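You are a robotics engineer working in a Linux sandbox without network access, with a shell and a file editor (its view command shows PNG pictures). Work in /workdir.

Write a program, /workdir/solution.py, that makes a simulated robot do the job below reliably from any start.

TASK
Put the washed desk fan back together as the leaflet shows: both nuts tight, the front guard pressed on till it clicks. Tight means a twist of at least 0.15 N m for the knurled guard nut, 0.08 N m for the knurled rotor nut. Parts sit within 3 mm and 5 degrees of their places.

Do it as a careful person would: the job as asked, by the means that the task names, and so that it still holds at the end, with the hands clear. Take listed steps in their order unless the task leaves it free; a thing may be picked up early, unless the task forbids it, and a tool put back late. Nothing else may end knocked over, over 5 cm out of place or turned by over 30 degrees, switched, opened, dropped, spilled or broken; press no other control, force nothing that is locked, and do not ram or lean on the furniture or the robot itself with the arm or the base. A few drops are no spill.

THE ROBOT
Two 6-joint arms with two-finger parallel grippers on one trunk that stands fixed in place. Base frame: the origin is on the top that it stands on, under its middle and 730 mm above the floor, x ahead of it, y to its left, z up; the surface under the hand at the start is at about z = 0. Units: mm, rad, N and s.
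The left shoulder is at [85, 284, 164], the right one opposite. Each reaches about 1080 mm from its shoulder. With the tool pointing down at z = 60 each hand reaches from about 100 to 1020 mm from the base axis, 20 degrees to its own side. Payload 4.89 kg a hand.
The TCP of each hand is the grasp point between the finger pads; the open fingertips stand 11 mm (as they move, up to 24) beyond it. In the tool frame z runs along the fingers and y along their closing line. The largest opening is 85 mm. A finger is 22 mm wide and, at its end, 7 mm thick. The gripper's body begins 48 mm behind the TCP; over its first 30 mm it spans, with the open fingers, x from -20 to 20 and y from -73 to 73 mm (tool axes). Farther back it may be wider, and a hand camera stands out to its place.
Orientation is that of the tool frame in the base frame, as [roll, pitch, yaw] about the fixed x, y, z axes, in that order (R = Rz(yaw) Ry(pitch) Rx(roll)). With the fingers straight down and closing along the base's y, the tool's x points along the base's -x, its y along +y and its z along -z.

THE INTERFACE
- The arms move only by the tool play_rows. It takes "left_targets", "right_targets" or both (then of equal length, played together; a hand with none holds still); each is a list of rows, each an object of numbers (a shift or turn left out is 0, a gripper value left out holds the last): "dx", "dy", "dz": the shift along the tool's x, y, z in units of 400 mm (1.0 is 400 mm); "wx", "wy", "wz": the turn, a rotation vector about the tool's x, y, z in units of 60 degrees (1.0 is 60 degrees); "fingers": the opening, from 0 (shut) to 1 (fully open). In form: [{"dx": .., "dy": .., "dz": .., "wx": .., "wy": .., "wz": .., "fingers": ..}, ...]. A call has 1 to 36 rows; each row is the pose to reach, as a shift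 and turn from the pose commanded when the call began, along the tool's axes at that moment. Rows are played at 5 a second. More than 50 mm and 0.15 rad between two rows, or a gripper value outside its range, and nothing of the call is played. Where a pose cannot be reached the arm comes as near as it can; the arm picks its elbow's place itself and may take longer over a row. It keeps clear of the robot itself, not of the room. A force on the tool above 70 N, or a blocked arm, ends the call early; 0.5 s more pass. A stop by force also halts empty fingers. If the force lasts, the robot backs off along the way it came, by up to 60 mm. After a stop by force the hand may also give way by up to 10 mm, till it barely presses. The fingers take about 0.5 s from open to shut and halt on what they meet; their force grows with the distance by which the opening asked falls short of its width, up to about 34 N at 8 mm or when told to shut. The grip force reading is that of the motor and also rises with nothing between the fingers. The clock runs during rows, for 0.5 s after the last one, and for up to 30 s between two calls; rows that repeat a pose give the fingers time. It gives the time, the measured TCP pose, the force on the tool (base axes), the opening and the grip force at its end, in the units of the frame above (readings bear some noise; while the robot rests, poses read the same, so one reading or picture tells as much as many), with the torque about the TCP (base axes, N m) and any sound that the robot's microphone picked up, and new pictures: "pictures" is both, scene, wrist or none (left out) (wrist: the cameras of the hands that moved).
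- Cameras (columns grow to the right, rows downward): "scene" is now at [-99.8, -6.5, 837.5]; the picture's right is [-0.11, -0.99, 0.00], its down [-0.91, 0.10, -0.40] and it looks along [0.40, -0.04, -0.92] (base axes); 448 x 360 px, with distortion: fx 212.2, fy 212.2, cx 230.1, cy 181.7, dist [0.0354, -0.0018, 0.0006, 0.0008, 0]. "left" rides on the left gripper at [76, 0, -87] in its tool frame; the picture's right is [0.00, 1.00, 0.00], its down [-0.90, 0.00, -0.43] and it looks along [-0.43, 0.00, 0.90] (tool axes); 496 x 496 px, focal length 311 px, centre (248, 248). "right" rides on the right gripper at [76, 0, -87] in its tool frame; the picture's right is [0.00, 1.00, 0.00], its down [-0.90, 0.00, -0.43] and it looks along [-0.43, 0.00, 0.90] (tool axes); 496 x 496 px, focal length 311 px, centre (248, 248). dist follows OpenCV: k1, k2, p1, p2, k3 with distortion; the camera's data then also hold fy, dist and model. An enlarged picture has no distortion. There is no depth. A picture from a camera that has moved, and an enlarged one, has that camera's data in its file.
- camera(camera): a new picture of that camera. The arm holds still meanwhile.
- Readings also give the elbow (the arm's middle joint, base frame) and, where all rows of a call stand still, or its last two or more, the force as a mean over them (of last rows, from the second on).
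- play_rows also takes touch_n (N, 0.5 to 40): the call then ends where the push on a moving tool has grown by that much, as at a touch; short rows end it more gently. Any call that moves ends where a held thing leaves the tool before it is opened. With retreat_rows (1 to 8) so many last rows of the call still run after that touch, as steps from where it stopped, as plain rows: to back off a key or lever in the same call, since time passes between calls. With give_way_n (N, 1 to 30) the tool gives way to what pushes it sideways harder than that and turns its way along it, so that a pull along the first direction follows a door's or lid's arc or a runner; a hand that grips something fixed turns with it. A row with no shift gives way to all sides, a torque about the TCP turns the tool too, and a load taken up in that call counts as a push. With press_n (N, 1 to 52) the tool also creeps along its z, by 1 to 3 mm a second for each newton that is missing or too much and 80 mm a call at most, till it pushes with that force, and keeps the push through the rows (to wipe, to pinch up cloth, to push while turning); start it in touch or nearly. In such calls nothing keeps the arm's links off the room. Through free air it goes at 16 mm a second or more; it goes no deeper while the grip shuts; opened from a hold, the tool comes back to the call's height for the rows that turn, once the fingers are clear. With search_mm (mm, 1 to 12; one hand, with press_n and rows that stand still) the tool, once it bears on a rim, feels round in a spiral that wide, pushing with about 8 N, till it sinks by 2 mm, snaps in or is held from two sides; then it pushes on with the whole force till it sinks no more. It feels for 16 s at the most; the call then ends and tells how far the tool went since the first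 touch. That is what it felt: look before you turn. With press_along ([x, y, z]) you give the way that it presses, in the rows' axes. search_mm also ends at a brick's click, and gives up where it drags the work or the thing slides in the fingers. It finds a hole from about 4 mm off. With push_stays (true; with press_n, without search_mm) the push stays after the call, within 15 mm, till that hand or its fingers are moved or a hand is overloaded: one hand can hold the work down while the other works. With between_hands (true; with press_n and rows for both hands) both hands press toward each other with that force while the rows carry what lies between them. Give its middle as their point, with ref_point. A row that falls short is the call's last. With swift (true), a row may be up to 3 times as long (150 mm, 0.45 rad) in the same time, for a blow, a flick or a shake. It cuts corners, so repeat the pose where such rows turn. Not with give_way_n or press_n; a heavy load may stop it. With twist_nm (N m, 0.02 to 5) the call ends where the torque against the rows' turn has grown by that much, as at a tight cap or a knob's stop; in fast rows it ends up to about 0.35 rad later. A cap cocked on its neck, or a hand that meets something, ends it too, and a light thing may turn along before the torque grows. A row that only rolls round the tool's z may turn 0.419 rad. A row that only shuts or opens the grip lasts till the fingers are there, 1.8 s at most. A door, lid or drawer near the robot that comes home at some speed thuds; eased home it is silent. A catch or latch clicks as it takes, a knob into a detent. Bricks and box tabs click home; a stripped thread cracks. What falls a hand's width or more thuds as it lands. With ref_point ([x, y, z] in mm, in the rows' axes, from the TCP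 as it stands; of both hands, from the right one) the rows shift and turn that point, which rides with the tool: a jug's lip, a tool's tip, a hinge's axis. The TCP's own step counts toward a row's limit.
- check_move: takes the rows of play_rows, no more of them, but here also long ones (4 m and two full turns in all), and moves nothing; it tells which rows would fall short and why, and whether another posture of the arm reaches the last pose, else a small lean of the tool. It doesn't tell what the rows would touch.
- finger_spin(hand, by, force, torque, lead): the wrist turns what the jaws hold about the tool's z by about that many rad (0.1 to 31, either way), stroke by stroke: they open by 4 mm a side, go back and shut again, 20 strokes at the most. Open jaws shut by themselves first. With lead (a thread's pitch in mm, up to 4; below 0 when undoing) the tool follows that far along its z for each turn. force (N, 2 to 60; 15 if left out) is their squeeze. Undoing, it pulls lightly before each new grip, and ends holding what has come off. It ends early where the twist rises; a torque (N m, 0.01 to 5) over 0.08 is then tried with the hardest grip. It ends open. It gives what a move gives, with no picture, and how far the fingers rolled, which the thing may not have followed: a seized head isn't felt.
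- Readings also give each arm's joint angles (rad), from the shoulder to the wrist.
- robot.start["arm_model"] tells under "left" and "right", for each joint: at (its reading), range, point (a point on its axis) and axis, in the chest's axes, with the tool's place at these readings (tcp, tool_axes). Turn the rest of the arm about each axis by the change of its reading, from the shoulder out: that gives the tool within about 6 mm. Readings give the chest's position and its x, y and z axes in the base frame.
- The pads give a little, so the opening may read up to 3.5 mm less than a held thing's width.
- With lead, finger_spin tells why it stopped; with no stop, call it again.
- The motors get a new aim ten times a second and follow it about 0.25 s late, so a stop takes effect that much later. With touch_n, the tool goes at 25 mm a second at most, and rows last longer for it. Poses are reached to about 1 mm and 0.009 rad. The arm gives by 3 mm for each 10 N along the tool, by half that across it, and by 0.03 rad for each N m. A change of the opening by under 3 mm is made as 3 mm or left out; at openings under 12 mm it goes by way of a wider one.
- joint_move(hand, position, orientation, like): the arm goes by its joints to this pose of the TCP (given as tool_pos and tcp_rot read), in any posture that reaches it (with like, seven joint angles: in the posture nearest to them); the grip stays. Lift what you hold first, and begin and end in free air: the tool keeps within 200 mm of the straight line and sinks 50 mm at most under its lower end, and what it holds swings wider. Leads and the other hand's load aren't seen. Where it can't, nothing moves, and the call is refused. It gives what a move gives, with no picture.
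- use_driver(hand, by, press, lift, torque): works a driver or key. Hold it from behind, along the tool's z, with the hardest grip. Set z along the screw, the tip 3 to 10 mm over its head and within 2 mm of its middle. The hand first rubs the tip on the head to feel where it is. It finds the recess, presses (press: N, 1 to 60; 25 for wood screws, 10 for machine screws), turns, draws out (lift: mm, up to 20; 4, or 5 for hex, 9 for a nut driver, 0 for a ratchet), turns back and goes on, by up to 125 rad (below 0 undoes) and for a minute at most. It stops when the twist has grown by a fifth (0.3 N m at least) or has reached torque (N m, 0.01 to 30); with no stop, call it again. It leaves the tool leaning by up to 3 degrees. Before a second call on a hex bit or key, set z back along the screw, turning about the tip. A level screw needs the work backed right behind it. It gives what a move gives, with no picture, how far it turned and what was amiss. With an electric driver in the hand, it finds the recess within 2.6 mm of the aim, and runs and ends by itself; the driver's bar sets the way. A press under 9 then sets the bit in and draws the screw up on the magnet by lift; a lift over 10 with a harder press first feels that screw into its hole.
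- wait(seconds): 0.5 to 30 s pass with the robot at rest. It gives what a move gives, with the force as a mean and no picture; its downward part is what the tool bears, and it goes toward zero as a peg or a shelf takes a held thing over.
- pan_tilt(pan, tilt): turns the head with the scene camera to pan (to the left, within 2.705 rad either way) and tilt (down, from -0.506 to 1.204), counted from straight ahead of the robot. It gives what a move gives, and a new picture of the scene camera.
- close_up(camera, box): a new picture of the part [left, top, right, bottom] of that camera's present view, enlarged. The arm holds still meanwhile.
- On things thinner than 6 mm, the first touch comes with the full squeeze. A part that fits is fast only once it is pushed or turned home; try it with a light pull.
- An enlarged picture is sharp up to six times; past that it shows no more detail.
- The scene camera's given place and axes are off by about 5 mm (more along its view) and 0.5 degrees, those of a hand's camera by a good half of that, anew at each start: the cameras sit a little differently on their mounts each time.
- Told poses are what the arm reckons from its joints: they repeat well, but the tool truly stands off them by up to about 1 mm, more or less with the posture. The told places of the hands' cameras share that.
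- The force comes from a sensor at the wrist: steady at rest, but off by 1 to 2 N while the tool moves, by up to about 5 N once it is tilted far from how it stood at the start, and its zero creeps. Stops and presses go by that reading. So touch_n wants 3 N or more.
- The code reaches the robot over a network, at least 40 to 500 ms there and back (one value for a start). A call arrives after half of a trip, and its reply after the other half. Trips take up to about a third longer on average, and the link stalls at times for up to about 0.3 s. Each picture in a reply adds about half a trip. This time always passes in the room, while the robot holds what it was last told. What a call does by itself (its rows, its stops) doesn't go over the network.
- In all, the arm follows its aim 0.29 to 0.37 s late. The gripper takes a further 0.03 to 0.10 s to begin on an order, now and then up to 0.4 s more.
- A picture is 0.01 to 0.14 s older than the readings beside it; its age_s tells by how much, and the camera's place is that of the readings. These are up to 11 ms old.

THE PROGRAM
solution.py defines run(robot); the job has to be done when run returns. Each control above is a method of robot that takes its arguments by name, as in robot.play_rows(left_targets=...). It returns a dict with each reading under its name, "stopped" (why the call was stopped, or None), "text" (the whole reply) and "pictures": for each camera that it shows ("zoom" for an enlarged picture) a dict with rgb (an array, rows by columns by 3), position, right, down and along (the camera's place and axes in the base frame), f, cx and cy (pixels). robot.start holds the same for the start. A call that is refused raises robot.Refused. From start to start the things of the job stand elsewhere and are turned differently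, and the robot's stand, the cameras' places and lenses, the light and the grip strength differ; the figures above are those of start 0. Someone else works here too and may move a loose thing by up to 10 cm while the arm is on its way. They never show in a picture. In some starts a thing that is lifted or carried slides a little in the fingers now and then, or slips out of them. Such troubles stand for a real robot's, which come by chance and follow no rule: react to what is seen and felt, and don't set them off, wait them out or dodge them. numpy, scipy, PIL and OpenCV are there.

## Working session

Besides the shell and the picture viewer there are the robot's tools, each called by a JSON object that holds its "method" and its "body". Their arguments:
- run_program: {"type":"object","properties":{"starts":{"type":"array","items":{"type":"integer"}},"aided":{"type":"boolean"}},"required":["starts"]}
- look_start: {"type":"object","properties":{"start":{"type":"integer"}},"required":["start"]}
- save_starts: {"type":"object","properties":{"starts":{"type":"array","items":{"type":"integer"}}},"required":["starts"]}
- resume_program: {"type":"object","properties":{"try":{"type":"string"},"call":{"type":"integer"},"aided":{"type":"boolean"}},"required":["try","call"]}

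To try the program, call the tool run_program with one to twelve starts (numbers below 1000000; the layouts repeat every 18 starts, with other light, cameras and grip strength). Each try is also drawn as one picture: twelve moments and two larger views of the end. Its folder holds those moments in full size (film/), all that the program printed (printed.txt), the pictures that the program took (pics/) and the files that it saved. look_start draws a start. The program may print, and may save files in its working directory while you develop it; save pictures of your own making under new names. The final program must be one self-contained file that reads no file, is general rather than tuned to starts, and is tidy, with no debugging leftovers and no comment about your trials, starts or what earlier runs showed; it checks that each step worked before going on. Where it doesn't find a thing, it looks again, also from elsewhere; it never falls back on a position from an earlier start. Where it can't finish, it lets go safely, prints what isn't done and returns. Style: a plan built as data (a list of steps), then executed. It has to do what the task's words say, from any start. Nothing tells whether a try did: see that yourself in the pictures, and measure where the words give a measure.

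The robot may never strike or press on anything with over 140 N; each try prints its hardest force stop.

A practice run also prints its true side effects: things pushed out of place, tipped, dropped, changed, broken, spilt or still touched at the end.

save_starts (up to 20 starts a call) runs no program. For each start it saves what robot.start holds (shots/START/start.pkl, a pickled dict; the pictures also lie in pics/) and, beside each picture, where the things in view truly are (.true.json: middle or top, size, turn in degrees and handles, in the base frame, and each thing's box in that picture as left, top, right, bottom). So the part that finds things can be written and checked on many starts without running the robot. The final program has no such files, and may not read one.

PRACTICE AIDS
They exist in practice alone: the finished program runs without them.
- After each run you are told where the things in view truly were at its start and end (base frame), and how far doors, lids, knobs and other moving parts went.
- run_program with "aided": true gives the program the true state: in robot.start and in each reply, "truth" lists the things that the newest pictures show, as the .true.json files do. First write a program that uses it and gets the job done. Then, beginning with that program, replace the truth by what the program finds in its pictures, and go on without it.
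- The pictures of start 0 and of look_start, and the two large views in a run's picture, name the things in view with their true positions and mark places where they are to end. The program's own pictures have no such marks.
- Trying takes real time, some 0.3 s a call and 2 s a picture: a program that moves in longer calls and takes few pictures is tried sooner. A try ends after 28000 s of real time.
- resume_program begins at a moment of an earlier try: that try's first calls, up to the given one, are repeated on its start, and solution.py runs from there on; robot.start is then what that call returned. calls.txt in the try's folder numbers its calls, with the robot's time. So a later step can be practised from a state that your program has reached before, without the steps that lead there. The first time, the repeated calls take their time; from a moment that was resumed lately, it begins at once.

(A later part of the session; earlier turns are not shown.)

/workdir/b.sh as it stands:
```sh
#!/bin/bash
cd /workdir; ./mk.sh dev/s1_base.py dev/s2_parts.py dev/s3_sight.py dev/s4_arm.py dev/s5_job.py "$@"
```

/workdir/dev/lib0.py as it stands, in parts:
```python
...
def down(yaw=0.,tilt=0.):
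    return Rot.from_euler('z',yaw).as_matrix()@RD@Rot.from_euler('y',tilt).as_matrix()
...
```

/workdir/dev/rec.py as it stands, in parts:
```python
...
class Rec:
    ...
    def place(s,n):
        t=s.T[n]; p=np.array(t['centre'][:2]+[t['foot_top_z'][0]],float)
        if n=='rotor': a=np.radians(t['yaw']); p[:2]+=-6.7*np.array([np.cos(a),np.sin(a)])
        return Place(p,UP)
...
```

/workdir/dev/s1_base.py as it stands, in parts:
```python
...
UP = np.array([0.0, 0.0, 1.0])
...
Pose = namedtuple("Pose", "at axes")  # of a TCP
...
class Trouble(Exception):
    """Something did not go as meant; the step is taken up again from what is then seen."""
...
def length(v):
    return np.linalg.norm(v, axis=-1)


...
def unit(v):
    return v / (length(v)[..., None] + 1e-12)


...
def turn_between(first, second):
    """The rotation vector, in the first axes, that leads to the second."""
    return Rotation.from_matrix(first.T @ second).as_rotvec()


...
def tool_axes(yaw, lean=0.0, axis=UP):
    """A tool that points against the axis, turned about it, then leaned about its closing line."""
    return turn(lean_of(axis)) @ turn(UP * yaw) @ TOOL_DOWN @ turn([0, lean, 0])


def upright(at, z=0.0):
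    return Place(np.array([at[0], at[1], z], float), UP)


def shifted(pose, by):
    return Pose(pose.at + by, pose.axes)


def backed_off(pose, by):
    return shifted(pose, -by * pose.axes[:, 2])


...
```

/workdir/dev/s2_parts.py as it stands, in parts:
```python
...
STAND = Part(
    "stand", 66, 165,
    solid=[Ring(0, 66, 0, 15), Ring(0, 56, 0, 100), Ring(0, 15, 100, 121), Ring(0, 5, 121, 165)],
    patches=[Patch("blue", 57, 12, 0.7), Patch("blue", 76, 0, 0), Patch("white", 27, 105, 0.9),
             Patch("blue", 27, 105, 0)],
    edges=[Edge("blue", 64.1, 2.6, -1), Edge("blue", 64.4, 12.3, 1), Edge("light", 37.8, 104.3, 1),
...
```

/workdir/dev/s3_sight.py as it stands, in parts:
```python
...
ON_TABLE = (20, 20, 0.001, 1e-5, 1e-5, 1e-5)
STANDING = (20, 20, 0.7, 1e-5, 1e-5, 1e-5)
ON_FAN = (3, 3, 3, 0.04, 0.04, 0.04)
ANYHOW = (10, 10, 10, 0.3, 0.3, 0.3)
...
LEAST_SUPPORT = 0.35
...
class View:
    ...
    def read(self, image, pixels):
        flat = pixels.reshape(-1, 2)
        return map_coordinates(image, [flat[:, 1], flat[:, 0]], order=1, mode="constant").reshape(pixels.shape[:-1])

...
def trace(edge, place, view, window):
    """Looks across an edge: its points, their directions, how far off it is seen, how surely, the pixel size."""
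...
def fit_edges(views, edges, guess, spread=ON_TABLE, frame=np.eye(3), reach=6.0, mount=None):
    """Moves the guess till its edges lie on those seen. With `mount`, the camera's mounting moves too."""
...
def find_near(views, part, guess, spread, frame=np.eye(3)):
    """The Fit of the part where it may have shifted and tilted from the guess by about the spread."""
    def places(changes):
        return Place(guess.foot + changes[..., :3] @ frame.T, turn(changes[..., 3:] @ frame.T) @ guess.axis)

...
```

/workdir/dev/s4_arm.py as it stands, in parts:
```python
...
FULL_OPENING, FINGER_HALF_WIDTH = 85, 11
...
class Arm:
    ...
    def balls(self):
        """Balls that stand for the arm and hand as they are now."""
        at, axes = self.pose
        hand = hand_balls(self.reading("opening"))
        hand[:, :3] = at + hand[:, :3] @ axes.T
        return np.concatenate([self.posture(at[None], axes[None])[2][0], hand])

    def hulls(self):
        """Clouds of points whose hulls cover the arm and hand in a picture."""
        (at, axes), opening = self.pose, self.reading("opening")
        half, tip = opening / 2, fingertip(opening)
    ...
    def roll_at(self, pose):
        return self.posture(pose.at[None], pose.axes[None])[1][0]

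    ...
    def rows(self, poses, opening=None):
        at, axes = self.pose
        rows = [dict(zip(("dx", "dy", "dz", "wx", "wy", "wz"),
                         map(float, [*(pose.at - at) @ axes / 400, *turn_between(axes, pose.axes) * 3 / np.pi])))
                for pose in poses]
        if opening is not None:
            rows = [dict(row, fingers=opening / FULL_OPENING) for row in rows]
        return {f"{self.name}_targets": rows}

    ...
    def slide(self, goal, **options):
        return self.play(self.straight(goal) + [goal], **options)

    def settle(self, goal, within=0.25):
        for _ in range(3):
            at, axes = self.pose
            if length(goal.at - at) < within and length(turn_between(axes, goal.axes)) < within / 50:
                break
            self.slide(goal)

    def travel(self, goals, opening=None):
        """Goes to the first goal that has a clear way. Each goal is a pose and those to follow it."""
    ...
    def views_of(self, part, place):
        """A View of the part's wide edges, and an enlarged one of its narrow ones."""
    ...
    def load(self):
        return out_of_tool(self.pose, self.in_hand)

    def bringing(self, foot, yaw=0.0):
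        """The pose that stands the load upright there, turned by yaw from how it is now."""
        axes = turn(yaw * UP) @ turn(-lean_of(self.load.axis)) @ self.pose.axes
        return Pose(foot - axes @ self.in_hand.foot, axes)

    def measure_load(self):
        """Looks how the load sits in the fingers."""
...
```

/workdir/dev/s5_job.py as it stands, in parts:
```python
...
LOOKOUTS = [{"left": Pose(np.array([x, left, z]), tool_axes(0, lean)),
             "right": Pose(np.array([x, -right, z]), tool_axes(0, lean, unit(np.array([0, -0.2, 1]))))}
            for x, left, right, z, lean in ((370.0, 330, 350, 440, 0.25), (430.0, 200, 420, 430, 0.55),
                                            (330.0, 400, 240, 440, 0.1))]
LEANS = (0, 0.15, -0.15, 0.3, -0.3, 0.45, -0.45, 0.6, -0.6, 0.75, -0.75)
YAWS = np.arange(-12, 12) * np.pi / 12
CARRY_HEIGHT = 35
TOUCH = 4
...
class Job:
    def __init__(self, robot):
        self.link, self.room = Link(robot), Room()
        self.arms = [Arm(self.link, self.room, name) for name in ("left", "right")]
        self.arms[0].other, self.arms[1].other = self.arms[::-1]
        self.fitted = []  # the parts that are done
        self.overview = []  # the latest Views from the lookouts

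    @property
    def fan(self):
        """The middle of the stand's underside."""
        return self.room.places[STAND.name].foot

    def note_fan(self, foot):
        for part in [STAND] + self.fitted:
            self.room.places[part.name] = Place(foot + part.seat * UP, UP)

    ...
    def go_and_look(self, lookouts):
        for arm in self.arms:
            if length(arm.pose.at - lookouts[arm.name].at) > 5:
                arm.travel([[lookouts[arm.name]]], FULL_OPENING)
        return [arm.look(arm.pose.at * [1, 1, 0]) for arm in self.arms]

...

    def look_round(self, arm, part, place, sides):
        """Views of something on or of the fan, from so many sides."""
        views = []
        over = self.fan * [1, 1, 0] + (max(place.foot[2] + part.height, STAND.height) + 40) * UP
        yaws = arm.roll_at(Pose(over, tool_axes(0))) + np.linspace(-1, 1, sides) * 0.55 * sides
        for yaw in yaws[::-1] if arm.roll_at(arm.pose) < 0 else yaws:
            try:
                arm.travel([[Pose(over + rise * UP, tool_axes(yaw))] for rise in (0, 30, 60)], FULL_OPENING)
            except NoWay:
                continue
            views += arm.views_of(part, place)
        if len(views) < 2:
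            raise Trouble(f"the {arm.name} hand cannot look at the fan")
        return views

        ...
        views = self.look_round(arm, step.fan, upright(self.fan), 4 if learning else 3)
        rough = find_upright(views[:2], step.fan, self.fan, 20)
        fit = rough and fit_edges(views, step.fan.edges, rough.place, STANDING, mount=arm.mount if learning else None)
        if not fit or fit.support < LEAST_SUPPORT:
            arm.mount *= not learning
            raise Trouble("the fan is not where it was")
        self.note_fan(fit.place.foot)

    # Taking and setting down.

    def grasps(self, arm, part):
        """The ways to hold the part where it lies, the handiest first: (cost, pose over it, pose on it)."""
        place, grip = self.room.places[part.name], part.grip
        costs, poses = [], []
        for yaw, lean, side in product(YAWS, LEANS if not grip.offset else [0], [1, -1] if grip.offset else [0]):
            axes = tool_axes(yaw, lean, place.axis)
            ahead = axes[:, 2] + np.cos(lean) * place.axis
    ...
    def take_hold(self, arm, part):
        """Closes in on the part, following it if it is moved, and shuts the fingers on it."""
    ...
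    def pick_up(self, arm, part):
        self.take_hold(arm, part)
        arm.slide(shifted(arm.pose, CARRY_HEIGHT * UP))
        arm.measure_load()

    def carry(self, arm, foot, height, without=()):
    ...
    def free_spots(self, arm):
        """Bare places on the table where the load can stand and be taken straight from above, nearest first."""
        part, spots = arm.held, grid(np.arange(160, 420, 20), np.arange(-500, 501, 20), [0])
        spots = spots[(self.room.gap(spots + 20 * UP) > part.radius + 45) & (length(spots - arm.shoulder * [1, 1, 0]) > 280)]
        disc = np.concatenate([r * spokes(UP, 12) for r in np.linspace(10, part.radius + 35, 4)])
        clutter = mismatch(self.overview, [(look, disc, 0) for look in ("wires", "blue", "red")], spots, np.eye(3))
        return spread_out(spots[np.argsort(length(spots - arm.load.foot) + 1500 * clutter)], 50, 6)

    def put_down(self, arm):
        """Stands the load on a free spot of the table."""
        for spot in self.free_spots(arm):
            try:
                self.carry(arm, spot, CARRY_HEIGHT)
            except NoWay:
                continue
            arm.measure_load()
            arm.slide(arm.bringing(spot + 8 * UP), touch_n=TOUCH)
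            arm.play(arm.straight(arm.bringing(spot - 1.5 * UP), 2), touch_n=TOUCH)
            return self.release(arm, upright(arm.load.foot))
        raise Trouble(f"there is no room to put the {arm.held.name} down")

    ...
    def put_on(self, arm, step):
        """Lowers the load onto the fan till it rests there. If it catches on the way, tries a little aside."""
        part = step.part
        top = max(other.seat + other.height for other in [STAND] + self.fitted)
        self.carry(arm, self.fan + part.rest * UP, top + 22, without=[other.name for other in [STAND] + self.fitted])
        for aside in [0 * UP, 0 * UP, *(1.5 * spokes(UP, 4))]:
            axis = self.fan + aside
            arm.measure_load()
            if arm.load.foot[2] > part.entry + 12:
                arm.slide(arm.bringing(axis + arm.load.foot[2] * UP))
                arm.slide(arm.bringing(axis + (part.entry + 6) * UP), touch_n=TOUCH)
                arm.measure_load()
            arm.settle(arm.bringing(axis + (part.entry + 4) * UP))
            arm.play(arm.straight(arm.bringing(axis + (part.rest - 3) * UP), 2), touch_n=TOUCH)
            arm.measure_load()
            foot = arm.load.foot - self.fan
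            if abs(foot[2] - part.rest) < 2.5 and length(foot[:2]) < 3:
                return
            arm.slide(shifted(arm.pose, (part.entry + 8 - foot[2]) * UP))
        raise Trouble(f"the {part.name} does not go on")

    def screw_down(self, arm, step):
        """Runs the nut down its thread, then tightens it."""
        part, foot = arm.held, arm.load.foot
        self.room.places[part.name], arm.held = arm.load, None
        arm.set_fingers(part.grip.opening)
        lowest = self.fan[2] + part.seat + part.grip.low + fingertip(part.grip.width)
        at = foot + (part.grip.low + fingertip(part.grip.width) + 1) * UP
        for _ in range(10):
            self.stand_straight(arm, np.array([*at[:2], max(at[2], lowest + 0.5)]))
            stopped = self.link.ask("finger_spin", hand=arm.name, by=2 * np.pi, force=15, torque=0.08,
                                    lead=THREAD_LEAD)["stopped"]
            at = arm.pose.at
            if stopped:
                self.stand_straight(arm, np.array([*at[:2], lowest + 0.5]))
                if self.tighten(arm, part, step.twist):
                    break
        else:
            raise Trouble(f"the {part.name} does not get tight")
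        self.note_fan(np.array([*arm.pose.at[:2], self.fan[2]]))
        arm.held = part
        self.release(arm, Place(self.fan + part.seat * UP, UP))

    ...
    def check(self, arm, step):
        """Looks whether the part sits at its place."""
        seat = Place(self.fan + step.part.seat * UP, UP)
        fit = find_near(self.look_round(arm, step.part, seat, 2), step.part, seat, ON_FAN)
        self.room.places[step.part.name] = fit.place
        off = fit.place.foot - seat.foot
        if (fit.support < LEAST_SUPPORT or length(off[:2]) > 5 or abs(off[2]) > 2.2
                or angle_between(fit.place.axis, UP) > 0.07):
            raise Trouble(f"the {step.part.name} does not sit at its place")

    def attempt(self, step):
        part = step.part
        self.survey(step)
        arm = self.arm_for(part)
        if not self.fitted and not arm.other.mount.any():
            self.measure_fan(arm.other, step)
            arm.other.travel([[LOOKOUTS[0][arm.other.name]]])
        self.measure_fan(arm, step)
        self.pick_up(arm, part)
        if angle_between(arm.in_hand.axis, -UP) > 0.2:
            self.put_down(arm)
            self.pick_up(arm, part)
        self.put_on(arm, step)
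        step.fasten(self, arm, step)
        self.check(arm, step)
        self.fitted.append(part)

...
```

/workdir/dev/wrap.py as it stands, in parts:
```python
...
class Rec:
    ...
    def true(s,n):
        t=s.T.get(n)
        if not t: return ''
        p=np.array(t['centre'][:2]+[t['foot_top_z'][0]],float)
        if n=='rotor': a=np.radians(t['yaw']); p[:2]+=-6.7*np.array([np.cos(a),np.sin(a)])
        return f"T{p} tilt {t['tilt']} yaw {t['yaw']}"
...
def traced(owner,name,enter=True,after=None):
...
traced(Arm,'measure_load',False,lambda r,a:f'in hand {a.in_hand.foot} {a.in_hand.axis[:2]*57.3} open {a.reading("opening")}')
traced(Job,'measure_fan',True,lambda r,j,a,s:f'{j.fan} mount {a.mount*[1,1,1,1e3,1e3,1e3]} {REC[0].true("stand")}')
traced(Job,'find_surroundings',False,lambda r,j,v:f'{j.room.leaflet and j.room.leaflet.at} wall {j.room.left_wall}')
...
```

```bash
cd /workdir && python3 - <<'E'
p='/workdir/dev/s3_sight.py'; s=open(p).read()
s=s.replace("STANDING = (20, 20, 0.7, 1e-5, 1e-5, 1e-5)\n","")
open(p,'w').write(s)
p='/workdir/dev/s4_arm.py'; s=open(p).read()
old=s[s.index("        at, axes = self.pose\n        rows = [dict(zip("):s.index("        if opening is not None:\n            rows =")]
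s=s.replace(old,'''        at, axes = self.pose
        rows, swing = [], np.zeros(3)
        for pose in poses:
            short = turn_between(axes, pose.axes)
            swing = min((short, short - 2 * np.pi * unit(short)), key=lambda way: length(way - swing))
            rows.append(dict(zip(("dx", "dy", "dz", "wx", "wy", "wz"),
                                 map(float, [*(pose.at - at) @ axes / 400, *swing * 3 / np.pi]))))
''')
open(p,'w').write(s)
p='/workdir/dev/s5_job.py'; s=open(p).read()
old=s[s.index("    def look_round("):s.index("    # Taking and setting down.")]
s=s.replace(old,'''    def look_round(self, arm, part, place, stations):
        """Views of the fan, or of something on it, from several sides."""
        views = []
        over = self.fan + (max(place.foot[2] + part.height, STAND.height) + 40) * UP
        middle = arm.roll_at(Pose(over, tool_axes(0)))
        for yaw, aside, rise in stations[::-1] if arm.roll_at(arm.pose) < 0 else stations:
            axes = tool_axes(middle + yaw)
            with suppress(NoWay):
                arm.travel([[Pose(over + way * aside * axes[:, 1] + (rise + more) * UP, axes)]
                            for more, way in product((0, 40), (1, -1))], FULL_OPENING)
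                views += arm.views_of(part, place)
        if len(views) < 2:
            raise Trouble(f"the {arm.name} hand cannot look at the fan")
        return views

    def learn_camera(self, arm):
        """Finds, from views of the bare stand, how the hand's camera truly sits."""
        views = self.look_round(arm, STAND, upright(self.fan), WIDE_ROUND)
        fit = fit_edges(views[::2], STAND.edges[:3], upright(self.fan), reach=12, mount=arm.mount)
        fit = fit_edges(views, STAND.edges, fit.place, reach=2.5, mount=arm.mount)
        if fit.support < 0.5:
            arm.mount[:] = 0
            raise Trouble("the stand is not where it was")
        self.note_fan(fit.place.foot)

    def measure_fan(self, arm, step):
        """Measures where the fan is, as this arm reckons places."""
        views = self.look_round(arm, step.fan, upright(self.fan), ROUND)
        fit = find_near(views, step.fan, upright(self.fan), NEARBY)
        if fit.support < LEAST_SUPPORT:
            raise Trouble("the fan is not where it was")
        self.note_fan(fit.place.foot)

''')
s=s.replace('''LEANS = (''','''# Stations round the fan: the hand's turn, and how far it stands aside and above the plain station.
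ROUND = [(-1.5, 0, 0), (1.5, 0, 0)]
WIDE_ROUND = [(-2.0, 0, 0), (-1.0, 60, 0), (0.0, -60, 0), (1.0, 0, 90), (2.0, 0, 0)]
LEANS = (''',1)
s=s.replace('''        if not self.fitted and not arm.other.mount.any():
            self.measure_fan(arm.other, step)
            arm.other.travel([[LOOKOUTS[0][arm.other.name]]])
        self.measure_fan(arm, step)
''','''        if not self.fitted and not arm.other.mount.any():
            self.learn_camera(arm.other)
            arm.other.travel([[LOOKOUTS[0][arm.other.name]]])
        if not self.fitted and not arm.mount.any():
            self.learn_camera(arm)
        else:
            self.measure_fan(arm, step)
''')
s=s.replace("self.look_round(arm, step.part, seat, 2)","self.look_round(arm, step.part, seat, ROUND)")
s=s.replace('''                arm.travel([[lookouts[arm.name]]], FULL_OPENING)
        return''','''                with suppress(NoWay):
                    arm.travel([[lookouts[arm.name]]], FULL_OPENING)
        return''')
s=s.replace('''        self.take_hold(arm, part)
        arm.slide(shifted(arm.pose, CARRY_HEIGHT * UP))''','''        self.take_hold(arm, part)
        self.taken_from = arm.load.foot * [1, 1, 0]
        arm.slide(backed_off(arm.pose, CARRY_HEIGHT))''')
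s=s.replace('''        self.overview = []  # the latest Views from the lookouts
''','''        self.overview = []  # the latest Views from the lookouts
        self.taken_from = None  # the spot on the table under which the load was picked up
''')
s=s.replace('''    def put_down(self, arm):
        """Stands the load on a free spot of the table."""
        for spot in self.free_spots(arm):''','''    def put_down(self, arm, spots):
        """Stands the load on the first of these spots that it can be brought to."""
        for spot in spots:''')
s=s.replace('''            self.put_down(arm)
            self.pick_up''','''            self.put_down(arm, self.free_spots(arm))
            self.pick_up''')
s=s.replace("                    self.put_down(arm)\n","                    self.put_down(arm, [self.taken_from] + self.free_spots(arm))\n")
s=s.replace("length(spots - arm.load.foot) + 1500 * clutter","length(spots - self.taken_from) + 600 * clutter")
s=s.replace('''            arm.settle(arm.bringing(axis + (part.entry + 4) * UP))
''','''            arm.settle(arm.bringing(axis + (part.entry + 4) * UP))
''')
s=s.replace('''                arm.measure_load()
            arm.settle(''','''                self.peek(arm.measure_load(), step)
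            arm.settle(''')
s=s.replace('''    def screw_down(''','''    def peek(self, views, step):
        return fit_edges(views, step.fan.edges, upright(self.fan), reach=2.5)

    def screw_down(''',1)
open(p,'w').write(s)
p='/workdir/dev/s3_sight.py'; s=open(p).read()
s=s.replace("ON_FAN = (","NEARBY = (6, 6, 0.001, 1e-5, 1e-5, 1e-5)\nON_FAN = (",1)
open(p,'w').write(s)
p='/workdir/dev/wrap.py'; s=open(p).read()
s=s.replace("traced(Job,'measure_fan',True,lambda r,j,a,s:f'{j.fan} mount {a.mount*[1,1,1,1e3,1e3,1e3]} {REC[0].true(\"stand\")}')","traced(Job,'measure_fan')\ntraced(Job,'learn_camera',True,lambda r,j,a:f'{j.fan} mount {a.mount*[1,1,1,1e3,1e3,1e3]} {REC[0].true(\"stand\")}')\nif 'peek' in Job.__dict__: traced(Job,'peek',False,lambda r,j,*a:f'{r.place.foot-j.fan} s{r.support:.2f}')")
open(p,'w').write(s)
E
./b.sh dev/wrap.py
```

```text
(no output)
```

{"method": "run_program", "body": {"starts": [36,41,43], "aided": true}}

```text
start 36: the program ran to its end; ended at 1491 s after 758 calls; force stops 0; side effects: none; picture: runs/024_start36/film.png
truly, at the start (base frame, mm): desk fan stand middle [326.0, 62.0, 83.0], turned 120.0 degrees; white back guard middle [265.0, 250.0, 20.0], turned -90.0 degrees; fan rotor middle [215.0, -360.0, 13.0], turned -164.0 degrees; knurled guard nut middle [119.0, 276.0, 7.0], turned -124.0 degrees; knurled rotor nut middle [269.0, 405.0, 10.0], turned 94.0 degrees; blue front guard middle [234.0, -133.0, 30.0], turned -90.0 degrees; leaflet middle [524.0, 255.0, 133.0], turned -90.0 degrees; domino middle [550.0, -150.0, 4.0], turned -69.0 degrees; domino middle [530.0, -215.0, 4.0], turned 10.0 degrees; domino middle [590.0, -195.0, 4.0], turned -20.0 degrees; domino middle [605.0, -135.0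, 4.0], turned -104.0 degrees; domino middle [545.0, -80.0, 4.0], turned -122.0 degrees; domino middle [600.0, -65.0, 4.0], turned -82.0 degrees; domino middle [605.0, -260.0, 4.0], turned 5.0 degrees; pack of cards middle [580.0, -330.0, 10.0], turned -78.0 degrees; harmonica middle [490.0, -365.0, 11.0], turned -98.0 degrees
truly, at the end (base frame, mm): desk fan stand middle [324.0, 66.0, 83.0], turned 96.0 degrees; white back guard middle [324.0, 66.0, 125.0], turned -161.0 degrees; fan rotor middle [322.0, 60.0, 140.0], turned -105.0 degrees; knurled guard nut middle [324.0, 66.0, 114.0], turned 154.0 degrees; knurled rotor nut middle [324.0, 66.0, 163.0], turned 18.0 degrees; blue front guard middle [324.0, 66.0, 167.0], turned -76.0 degrees; leaflet middle [524.0, 255.0, 133.0], turned -90.0 degrees; harmonica middle [490.0, -365.0, 11.0], turned -98.0 degrees
guard nut: the guard nut is no longer where it was
The fan is together.
sim time 1490.9 calls 758

start 41: the program ran to its end; ended at 202 s after 175 calls; force stops 0; side effects: none; picture: runs/024_start41/film.png
truly, at the start (base frame, mm): desk fan stand middle [470.0, -84.0, 83.0], turned -178.0 degrees; white back guard middle [318.0, 296.0, 20.0], turned -79.0 degrees; fan rotor middle [396.0, -298.0, 13.0], turned -72.0 degrees; knurled guard nut middle [297.0, 460.0, 7.0], turned -88.0 degrees; knurled rotor nut middle [390.0, 429.0, 10.0], turned 9.0 degrees; blue front guard middle [234.0, -63.0, 30.0], turned -72.0 degrees; leaflet middle [543.0, 344.0, 133.0], turned -88.0 degrees; domino middle [595.0, -30.0, 4.0], turned -122.0 degrees; domino middle [650.0, -15.0, 4.0], turned -82.0 degrees; harmonica middle [540.0, -315.0, 11.0], turned -98.0 degrees; pack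 of cards middle [630.0, -280.0, 10.0], turned -78.0 degrees; domino middle [580.0, -165.0, 4.0], turned 10.0 degrees; domino middle [655.0, -210.0, 4.0], turned 5.0 degrees; succulent middle [625.0, -400.0, 53.0], turned -90.0 degrees; domino middle [640.0, -145.0, 4.0], turned -20.0 degrees; domino middle [600.0, -100.0, 4.0], turned -69.0 degrees
truly, at the end (base frame, mm): desk fan stand middle [470.0, -84.0, 83.0], turned -178.0 degrees; white back guard middle [469.0, -83.0, 125.0], turned -138.0 degrees; fan rotor middle [396.0, -298.0, 13.0], turned -72.0 degrees; knurled guard nut middle [470.0, -84.0, 122.0], turned -178.0 degrees; knurled rotor nut middle [390.0, 429.0, 10.0], turned 9.0 degrees; blue front guard middle [234.0, -63.0, 30.0], turned -72.0 degrees; leaflet middle [543.0, 344.0, 133.0], turned -88.0 degrees
guard nut: play_rows was refused: row 1 steps farther than a row can; nothing moved
guard nut: the right arm has no clear way
Not done: guard nut, rotor, rotor nut, front guard
sim time 202.4 calls 175

start 43: the program ran to its end; ended at 1091 s after 561 calls; force stops 0; side effects: none; picture: runs/024_start43/film.png
truly, at the start (base frame, mm): desk fan stand middle [258.0, 107.0, 83.0], turned -20.0 degrees; white back guard middle [265.0, 300.0, 20.0], turned -90.0 degrees; fan rotor middle [352.0, -345.0, 13.0], turned -30.0 degrees; knurled guard nut middle [187.0, 453.0, 7.0], turned -5.0 degrees; knurled rotor nut middle [328.0, 458.0, 10.0], turned -69.0 degrees; blue front guard middle [271.0, -109.0, 30.0], turned -95.0 degrees; leaflet middle [484.0, 278.0, 133.0], turned -84.0 degrees; domino middle [545.0, -30.0, 4.0], turned -122.0 degrees; domino middle [600.0, -15.0, 4.0], turned -82.0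 degrees; domino middle [605.0, -85.0, 4.0], turned -104.0 degrees; domino middle [550.0, -100.0, 4.0], turned -69.0 degrees; domino middle [590.0, -145.0, 4.0], turned -20.0 degrees; domino middle [530.0, -165.0, 4.0], turned 10.0 degrees; domino middle [605.0, -210.0, 4.0], turned 5.0 degrees; nail brush middle [545.0, 605.0, 17.0], turned -10.0 degrees; pack of cards middle [580.0, -280.0, 10.0], turned -78.0 degrees
truly, at the end (base frame, mm): desk fan stand middle [255.0, 108.0, 83.0], turned -22.0 degrees; white back guard middle [255.0, 109.0, 125.0], turned -152.0 degrees; fan rotor middle [260.0, 113.0, 140.0], turned 49.0 degrees; knurled guard nut middle [255.0, 108.0, 114.0], turned -62.0 degrees; knurled rotor nut middle [255.0, 108.0, 163.0], turned -144.0 degrees; blue front guard middle [255.0, 109.0, 168.0], turned -64.0 degrees; leaflet middle [484.0, 278.0, 133.0], turned -84.0 degrees; stand fan plug middle [649.0, -590.0, 190.0], turned -90.0 degrees; harmonica middle [490.0, -315.0, 11.0], turned -98.0 degrees
front guard: the front guard left the fingers
The fan is together.
sim time 1091.2 calls 561
```

```bash
cd /workdir && cat > t.sh <<'E'
#!/bin/bash
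# t.sh run start : trace without survey noise
cd /workdir; awk '/> survey/{s=1} /> (learn_camera|measure_fan|take_hold|recover|let_go)|! /{s=0} !(s&&/find_upright|travel/)' runs/$1_start$2/trace.txt | grep -v '< travel' | sed 's/stopped in row [0-9]* ([a-z]* hand): the force on the tool changed by as much/TOUCH/' | cut -c1-${3:-170}
E
chmod +x t.sh; ./t.sh 024 43
```

```text
[0 t0] > attempt back guard
[0 t0]  > survey back guard
[8 t8]   < find_surroundings [388.8 268.4   0. ] wall 678.0 
[8 t8]  > learn_camera right
[29 t33]  < learn_camera [258.3 107.    0. ] mount [2.7 1.  2.3 5.7 1.  4.4] T[258. 107.   0.] tilt 0 yaw -20.0 
[31 t39]  > learn_camera left
[52 t61]  < learn_camera [257.5 106.4   0. ] mount [-4.3  3.1  1.8  2.5  0.3  1.9] T[258. 107.   0.] tilt 0 yaw -20.0 
[52 t61]  > take_hold left back guard
[57 t67]   < find_upright back guard [265.1 299.4   0. ] 0.0deg s0.92 T[265. 300.   0.] tilt 0 yaw -90.0 
[61 t69]   < find_upright back guard [264.9 299.6   0. ] 0.0deg s0.91 T[265. 300.   0.] tilt 0 yaw -90.0 
[64 t72]   < find_upright back guard [264.9 299.4  -0. ] 0.0deg s0.93 T[265. 300.   0.] tilt 0 yaw -90.0 
[68 t76]   < find_near back guard [265.8 300.4  34.2] 0.3deg s0.89 T[266. 301.  34.] tilt 0 yaw -91.0 
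[68 t76]  < measure_load in hand [-1.  83.7 52.2] [ 0.2 -0.2] open 4.3 
[68 t76]  > put_on left back guard
[68 t76]   > carry left [257.5 106.4 105. ] 187
[72 t82]    < find_near back guard [258.  106.2 185.4] 0.1deg s0.73 T[258. 106. 185.] tilt 1 yaw -150.0 
[72 t82]   < measure_load in hand [-1.3 83.4 53.3] [ 0.3 -0.5] open 4.3 
[76 t87]    < find_near back guard [257.2 106.6 128.3] 0.4deg s0.87 T[258. 107. 127.] tilt 1 yaw -150.0 
[76 t87]   < measure_load in hand [-1.  82.9 52. ] [-0.  -0.5] open 4.3 
[76 t87]   < peek [-0.1  0.   0. ] s0.44 
[82 t95]    < find_near back guard [257.2 107.  105.2] 0.4deg s0.60 T[258. 108. 105.] tilt 0 yaw -150.0 
[82 t95]   < measure_load in hand [-0.8 82.9 50.5] [ 0.2 -0.7] open 4.3 
[82 t95]  > release left [257.2 107.  105.2] 0.4deg
[84 t99]  > check left back guard
[94 t111]   < find_near back guard [257.4 107.2 104.9] 0.2deg s0.74 T[258. 108. 105.] tilt 0 yaw -150.0 
[94 t111] > attempt guard nut
[94 t111]  > survey guard nut
[98 t117]  > measure_fan left guard nut
[107 t133]   < find_near stand [257.4 106.6   0. ] 0.0deg s0.73 T[258. 107.   0.] tilt 0 yaw -20.0 
[107 t133]  > take_hold left guard nut
[111 t141]   < find_upright guard nut None T[190. 505.   0.] tilt 0 yaw -5.0 
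[112 t141]   < find_upright guard nut [190.2 504.8   0. ] 0.0deg s0.61 T[190. 505.   0.] tilt 0 yaw -5.0 
[115 t144]   < find_upright guard nut [190.2 505.2   0. ] 0.0deg s0.55 T[190. 505.   0.] tilt 0 yaw -5.0 
[117 t147]   < find_upright guard nut [189.7 504.7   0. ] 0.0deg s0.52 T[190. 505.   0.] tilt 0 yaw -5.0 
[120 t150]   < find_near guard nut [202.7 512.2  30.5] 1.2deg s0.74 T[203. 512.  31.] tilt 0 yaw -5.0 
[120 t150]  < measure_load in hand [-6.6  0.1 26.7] [26.1 -0.3] open 47.9 
[120 t150]  > put_down left
[120 t150]   > carry left [300. 260.   0.] 35
[123 t155]    < find_near guard nut [300.3 259.9  34.6] 0.1deg s0.74 T[301. 260.  34.] tilt 1 yaw -20.0 
[123 t155]   < measure_load in hand [-7.  -0.  26.8] [26.2 -0.2] open 47.5 
[125 t160]   stop TOUCH [306.6 261.7  26.6] [0.5, -0.5, 0.6]
[125 t160]   > release left [300.8 260.2   0. ] 0.0deg
[127 t162]  > take_hold left guard nut
[130 t167]   < find_upright guard nut [300.7 260.2   0. ] 0.0deg s0.60 T[301. 261.   0.] tilt 0 yaw -20.0 
[132 t170]   < find_upright guard nut [300.8 260.4   0. ] 0.0deg s0.63 T[301. 261.   0.] tilt 0 yaw -20.0 
[135 t173]   < find_near guard nut [300.4 260.   34.5] 0.5deg s0.84 T[300. 260.  35.] tilt 0 yaw -20.0 
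[135 t173]  < measure_load in hand [ 0.1 -0.2 24.4] [0.5 0.1] open 47.5 
[135 t173]  > put_on left guard nut
[135 t173]   > carry left [257.4 106.6 115. ] 187
[138 t178]    < find_near guard nut [257.4 107.7 188.2] 0.2deg s0.81 T[258. 108. 188.] tilt 0 yaw -35.0 
[138 t178]   < measure_load in hand [ 0.6 -0.5 24.3] [0.  0.1] open 47.5 
[141 t183]    < find_near guard nut [257.4 105.9 126.3] 1.6deg s0.78 T[258. 106. 126.] tilt 0 yaw -35.0 
[141 t183]   < measure_load in hand [-0.1 -0.2 24.7] [1.3 0.1] open 47.5 
[141 t183]   < peek [ 0.  -0.4 -0. ] s0.62 
[145 t189]   stop TOUCH [257.6 106.5 139.7] [0.1, -0.3, 0.5]
[146 t189]    < find_near guard nut [257.  106.4 114.5] 2.2deg s0.61 T[257. 107. 115.] tilt 0 yaw -35.0 
[146 t189]   < measure_load in hand [-0.7 -0.6 25.2] [ 3.  -1.3] open 47.5 
[146 t189]  > screw_down left guard nut
[152 t228]   spin 6.283 None [257.3 106.9 139. ] [179.6  -0.5 143.4]
[154 t260]   spin 6.283 None [257.4 107.  138.6] [-179.7    0.5  143.6]
[156 t291]   spin 6.283 None [256.6 107.5 137.3] [-179.8   -0.3  143.2]
[158 t322]   spin 6.283 None [256.9 107.2 136.2] [180.   -0.6 143.7]
[160 t354]   spin 6.283 None [256.2 107.1 135.6] [-179.2    0.1  143.5]
[162 t393]   spin 5.777 the twist at the wrist rose to the torque asked for [255.2 107.  135.2] [-179.9    0.5  145.1]
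[163 t394]   > tighten left guard nut 0.15
[168 t400]    < twist 0.00 F[0.1, 0.0, 0.1] yaw 2.501 
[173 t406]    < twist 0.07 F[-3.5, 2.6, 17.2] yaw 2.466 
[176 t410]    < twist 0.06 F[-2.9, 2.4, 16.0] yaw 2.433 
[179 t413]    < twist 0.10 F[-3.0, 2.9, 14.3] yaw 2.398 
[182 t417]    < twist 0.12 F[-3.4, 2.8, 16.6] yaw 2.365 
[185 t420]    < twist 0.06 F[-3.1, 2.7, 13.9] yaw 2.325 
[188 t424]    < twist 0.15 F[-2.3, -1.3, 13.7] yaw 2.293 
[191 t427]    < twist 0.11 F[-2.2, -2.2, 13.4] yaw 2.26 
[194 t431]    < twist 0.07 F[0.0, -1.5, 12.0] yaw 2.222 
[197 t434]    < twist 0.10 F[-1.5, 1.4, 13.2] yaw 2.187 
[200 t438]    < twist -0.01 F[0.8, -1.3, 9.4] yaw 2.152 
[203 t441]    < twist 0.09 F[-1.5, -2.2, 10.2] yaw 2.119 
[206 t445]    < twist 0.18 F[-1.6, -1.4, 10.4] yaw 2.087 
[212 t452]    < twist 0.10 F[-2.1, -1.2, 10.1] yaw 2.08 
[215 t455]    < twist 0.27 F[-1.0, 1.4, 8.6] yaw 2.051 
[221 t462]    < twist 0.10 F[-1.2, 0.9, 8.3] yaw 2.046 
[224 t466]    < twist 0.16 F[0.8, -3.4, 7.4] yaw 2.016 
[230 t472]    < twist 0.12 F[-0.7, 1.2, 8.3] yaw 2.012 
[233 t476]    < twist 0.18 F[-1.1, 1.1, 8.4] yaw 1.979 
[239 t483]    < twist 0.07 F[-0.5, 1.3, 8.1] yaw 1.976 
[242 t486]    < twist 0.24 F[-1.4, -3.2, 8.1] yaw 1.946 
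[248 t493]    < twist 0.08 F[-1.3, -2.7, 8.1] yaw 1.943 
[251 t497]    < twist 0.28 F[-0.5, 0.8, 8.7] yaw 1.909 
[257 t504]    < twist 0.13 F[-0.7, 1.7, 9.0] yaw 1.904 
[260 t507]    < twist 0.31 F[2.6, 0.3, 7.8] yaw 1.878 
[266 t514]    < twist 0.15 F[2.4, 0.9, 8.2] yaw 1.873 
[269 t518]    < twist 0.29 F[-0.6, -3.3, 7.9] yaw 1.839 
[275 t524]    < twist 0.17 F[-0.4, -3.0, 7.6] yaw 1.834 
[278 t528]    < twist 0.41 F[3.0, 0.5, 8.0] yaw 1.81 
[284 t535]    < twist 0.23 F[2.8, 0.6, 8.1] yaw 1.803 
[286 t538]   > release left [256.  106.7 108. ] 0.0deg
[288 t540]  > check left guard nut
[296 t552]   < find_near guard nut [255.3 107.1 108.4] 1.4deg s0.56 T[256. 108. 108.] tilt 0 yaw -62.0 
[296 t552] > attempt rotor
[296 t552]  > survey rotor
[301 t557]  > measure_fan right rotor
[311 t574]   < find_near stand [256.2 107.9   0. ] 0.0deg s0.78 T[256. 108.   0.] tilt 0 yaw -21.0 
[311 t574]  > take_hold right rotor
[316 t583]   < find_upright rotor [ 347.2 -342.1    0. ] 0.0deg s0.80 T[ 346.2 -341.6    0. ] tilt 0 yaw -30.0 
[318 t585]   < find_upright rotor [ 347.  -342.1   -0. ] 0.0deg s0.87 T[ 346.2 -341.6    0. ] tilt 0 yaw -30.0 
[323 t591]   < find_near rotor [ 347.7 -340.9   35. ] 0.7deg s0.92 T[ 347.2 -340.6   35. ] tilt 0 yaw -30.0 
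[323 t591]  < measure_load in hand [ 0.6  0.3 41.4] [-0.2  0.2] open 36.0 
[323 t591]  > put_on right rotor
[323 t591]   > carry right [256.2 107.9 127. ] 187
[327 t599]    < find_near rotor [256.8 107.  187.7] 0.4deg s0.83 T[255.6 106.9 187. ] tilt 0 yaw 49.0 
[327 t599]   < measure_load in hand [ 0.1 -0.3 40.9] [-0.1 -0.2] open 36.0 
[330 t603]    < find_near rotor [255.8 107.3 171.1] 0.4deg s0.86 T[255.7 106.9 171. ] tilt 0 yaw 50.0 
[330 t603]   < measure_load in hand [ 0.3 -0.1 41.2] [-0.4 -0.5] open 36.0 
[330 t603]   < peek [ 0.2 -0.3 -0. ] s0.26 
[334 t612]   stop stopped in row 23 (right hand): the force on the tool changed by as mu [255.8 108.7 167.6] [-0.4, -0.7, 0.7]
[335 t612]    < find_near rotor [255.2 107.3 128.2] 1.2deg s0.83 T[255.7 107.9 126. ] tilt 0 yaw 50.0 
[335 t612]   < measure_load in hand [ 1.6 -0.1 39.4] [-1.4 -0.5] open 36.0 
[335 t612]  > release right [255.2 107.3 128.2] 1.2deg
[337 t616]  > check right rotor
[345 t628]   < find_near rotor [256.5 107.9 127.4] 0.4deg s0.76 T[255.7 107.9 127. ] tilt 0 yaw 50.0 
[345 t628] > attempt rotor nut
[345 t628]  > survey rotor nut
[350 t636]  > measure_fan left rotor nut
[359 t651]   < find_near stand [255.3 107.3  -0. ] 0.0deg s0.81 T[256. 108.   0.] tilt 0 yaw -21.0 
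[359 t651]  > take_hold left rotor nut
[363 t659]   < find_upright rotor nut [328.4 457.6   0. ] 0.0deg s0.95 T[328. 458.   0.] tilt 0 yaw -69.0 
[365 t662]   < find_upright rotor nut [328.4 457.4   0. ] 0.0deg s0.94 T[328. 458.   0.] tilt 0 yaw -69.0 
[368 t665]   < find_near rotor nut [328.8 457.1  34.7] 0.2deg s0.89 T[329. 457.  35.] tilt 0 yaw -69.0 
[368 t665]  < measure_load in hand [ 0.6  0.1 28.5] [-0.3  0.1] open 31.7 
[368 t665]  > put_on left rotor nut
[368 t665]   > carry left [255.3 107.3 161. ] 187
[371 t671]    < find_near rotor nut [254.6 107.6 188.5] 0.2deg s0.88 T[255. 108. 188.] tilt 1 yaw -144.0 
[371 t671]   < measure_load in hand [ 0.9 -0.4 28. ] [-0.6 -0.1] open 31.7 
[374 t674]    < find_near rotor nut [254.5 107.  171.4] 0.3deg s0.90 T[256. 107. 171.] tilt 1 yaw -144.0 
[374 t674]   < measure_load in hand [ 1.  -0.4 27.9] [-1.   0.1] open 31.7 
[374 t674]   < peek [ 0.2 -0.1  0. ] s0.42 
[378 t680]   stop TOUCH [255.8 107.8 189.3] [0.7, -0.1, 0.7]
[379 t680]    < find_near rotor nut [255.  107.6 161.7] 0.8deg s0.91 T[256. 108. 161.] tilt 0 yaw -144.0 
[379 t680]   < measure_load in hand [ 1.1 -0.7 27.6] [-1.9  0.1] open 31.7 
[379 t680]  > screw_down left rotor nut
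[382 t714]   spin 6.283 None [255.8 107.4 189.6] [179.9  -0.4 143.7]
[384 t745]   spin 6.283 None [255.7 107.8 188.8] [-179.8    0.2  143.4]
[386 t776]   spin 6.283 None [255.6 107.6 187.9] [-179.9    0.   143.5]
[388 t807]   spin 6.283 None [255.5 108.  186.8] [179.7   0.1 143.1]
[390 t838]   spin 6.283 None [255.5 108.2 186. ] [-179.3   -0.3  143.8]
[392 t876]   spin 5.76 the twist at the wrist rose to the torque asked for [255.  108.3 185.1] [179.9  -0.3 152.8]
[393 t877]   > tighten left rotor nut 0.08
[398 t883]    < twist -0.01 F[0.9, 0.4, 0.3] yaw 2.503 
[403 t889]    < twist 0.11 F[-2.7, 2.8, 16.7] yaw 2.478 
[409 t896]    < twist 0.10 F[-2.2, 2.6, 16.7] yaw 2.478 
[412 t900]    < twist 0.12 F[-2.3, 2.6, 16.7] yaw 2.444 
[418 t906]    < twist 0.10 F[-2.1, 2.1, 16.8] yaw 2.441 
[421 t910]    < twist 0.13 F[-2.1, 2.6, 17.3] yaw 2.409 
[427 t917]    < twist 0.12 F[-2.0, 2.5, 17.0] yaw 2.407 
[430 t920]    < twist 0.12 F[-2.7, 2.8, 17.1] yaw 2.37 
[436 t927]    < twist 0.10 F[-2.1, 2.7, 16.8] yaw 2.37 
[439 t931]    < twist 0.12 F[-2.7, 2.7, 17.0] yaw 2.339 
[445 t938]    < twist 0.10 F[-2.4, 2.3, 16.7] yaw 2.337 
[448 t941]    < twist 0.12 F[-1.9, -0.8, 13.9] yaw 2.302 
[454 t948]    < twist 0.10 F[-1.4, -1.2, 14.0] yaw 2.301 
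[456 t951]   > release left [255.4 108.  153. ] 0.0deg
[458 t954]  > check left rotor nut
[466 t966]   < find_near rotor nut [255.  107.7 153.3] 0.2deg s0.92 T[255. 108. 153.] tilt 0 yaw -144.0 
[466 t966] > attempt front guard
[466 t966]  > survey front guard
[471 t971]  > measure_fan right front guard
[481 t987]   < find_near stand [255.7 108.4  -0. ] 0.0deg s0.93 T[255. 108.   0.] tilt 0 yaw -22.0 
[481 t987]  > take_hold right front guard
[486 t993]   < find_upright front guard [ 271.8 -109.2   -0. ] 0.0deg s0.78 T[ 271. -109.    0.] tilt 0 yaw -95.0 
[489 t996]   < find_upright front guard [ 271.5 -109.1   -0. ] 0.0deg s0.76 T[ 271. -109.    0.] tilt 0 yaw -95.0 
[493 t1000]   < find_near front guard [ 271.9 -109.6   34.9] 0.9deg s0.78 T[ 271. -109.   34.] tilt 1 yaw -95.0 
[493 t1000]  < measure_load in hand [ 1.  -0.  68.9] [0.5 0.3] open 42.2 
[493 t1000]  > put_on right front guard
[493 t1000]   > carry right [255.7 108.4 139. ] 195
[495 t1003]     stop stopped in row 5 (right hand): the held thing left the tool; the comma [274.7 -89.3 195.6] [-0.1, -1.3, -0.8]
[495 t1003]    ! travel the front guard left the fingers
[495 t1003]   ! carry the front guard left the fingers
[495 t1003]  ! put_on the front guard left the fingers
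[495 t1003] ! attempt the front guard left the fingers
[495 t1003] > let_go 
[501 t1010] > attempt front guard
[501 t1010]  > survey front guard
[503 t1010]  > measure_fan right front guard
[514 t1028]   < find_near stand [255.8 108.3  -0. ] 0.0deg s0.93 T[255. 108.   0.] tilt 0 yaw -22.0 
[514 t1028]  > take_hold right front guard
[519 t1035]   < find_upright front guard [275.7 -84.5  -0. ] 0.0deg s0.80 T[275. -85.   0.] tilt 0 yaw -94.0 
[522 t1038]   < find_upright front guard [275.9 -84.4  -0. ] 0.0deg s0.74 T[275. -85.   0.] tilt 0 yaw -94.0 
[526 t1042]   < find_near front guard [275.9 -84.6  35.3] 0.6deg s0.77 T[275. -85.  35.] tilt 0 yaw -94.0 
[526 t1042]  < measure_load in hand [ 0.4  0.2 68. ] [0.5 0.3] open 42.9 
[526 t1042]  > put_on right front guard
[526 t1042]   > carry right [255.8 108.3 139. ] 195
[530 t1047]    < find_near front guard [255.8 108.8 194.4] 0.4deg s0.76 T[256. 108. 193.] tilt 1 yaw -64.0 
[530 t1047]   < measure_load in hand [ 0.7 -0.1 68. ] [0.4 0. ] open 42.9 
[534 t1052]    < find_near front guard [256.2 107.2 154.1] 0.3deg s0.75 T[256. 107. 153.] tilt 1 yaw -64.0 
[534 t1052]   < measure_load in hand [ 0.6  0.2 68. ] [ 0.6 -0. ] open 42.9 
[534 t1052]   < peek [ 0.2 -0.1  0. ] s0.25 
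[538 t1059]   stop stopped in row 8 (right hand): the force on the tool changed by as muc [257.  108.8 207.5] [-0.3, -1.5, 0.0]
[540 t1059]    < find_near front guard [256.5 108.4 139.2] 0.4deg s0.75 T[256. 108. 139.] tilt 0 yaw -64.0 
[540 t1059]   < measure_load in hand [-0.  -0.5 68.3] [0.9 0.2] open 42.9 
[540 t1059]  > press_home right front guard
[541 t1063]   HEARD snap
[542 t1064]   > release right [256.2 108.2 138. ] 0.4deg
[544 t1067]  > check right front guard
[554 t1079]   < find_near front guard [255.8 108.7 138.2] 0.1deg s0.79 T[255. 109. 138.] tilt 0 yaw -64.0 
[554 t1079] > let_go 
```

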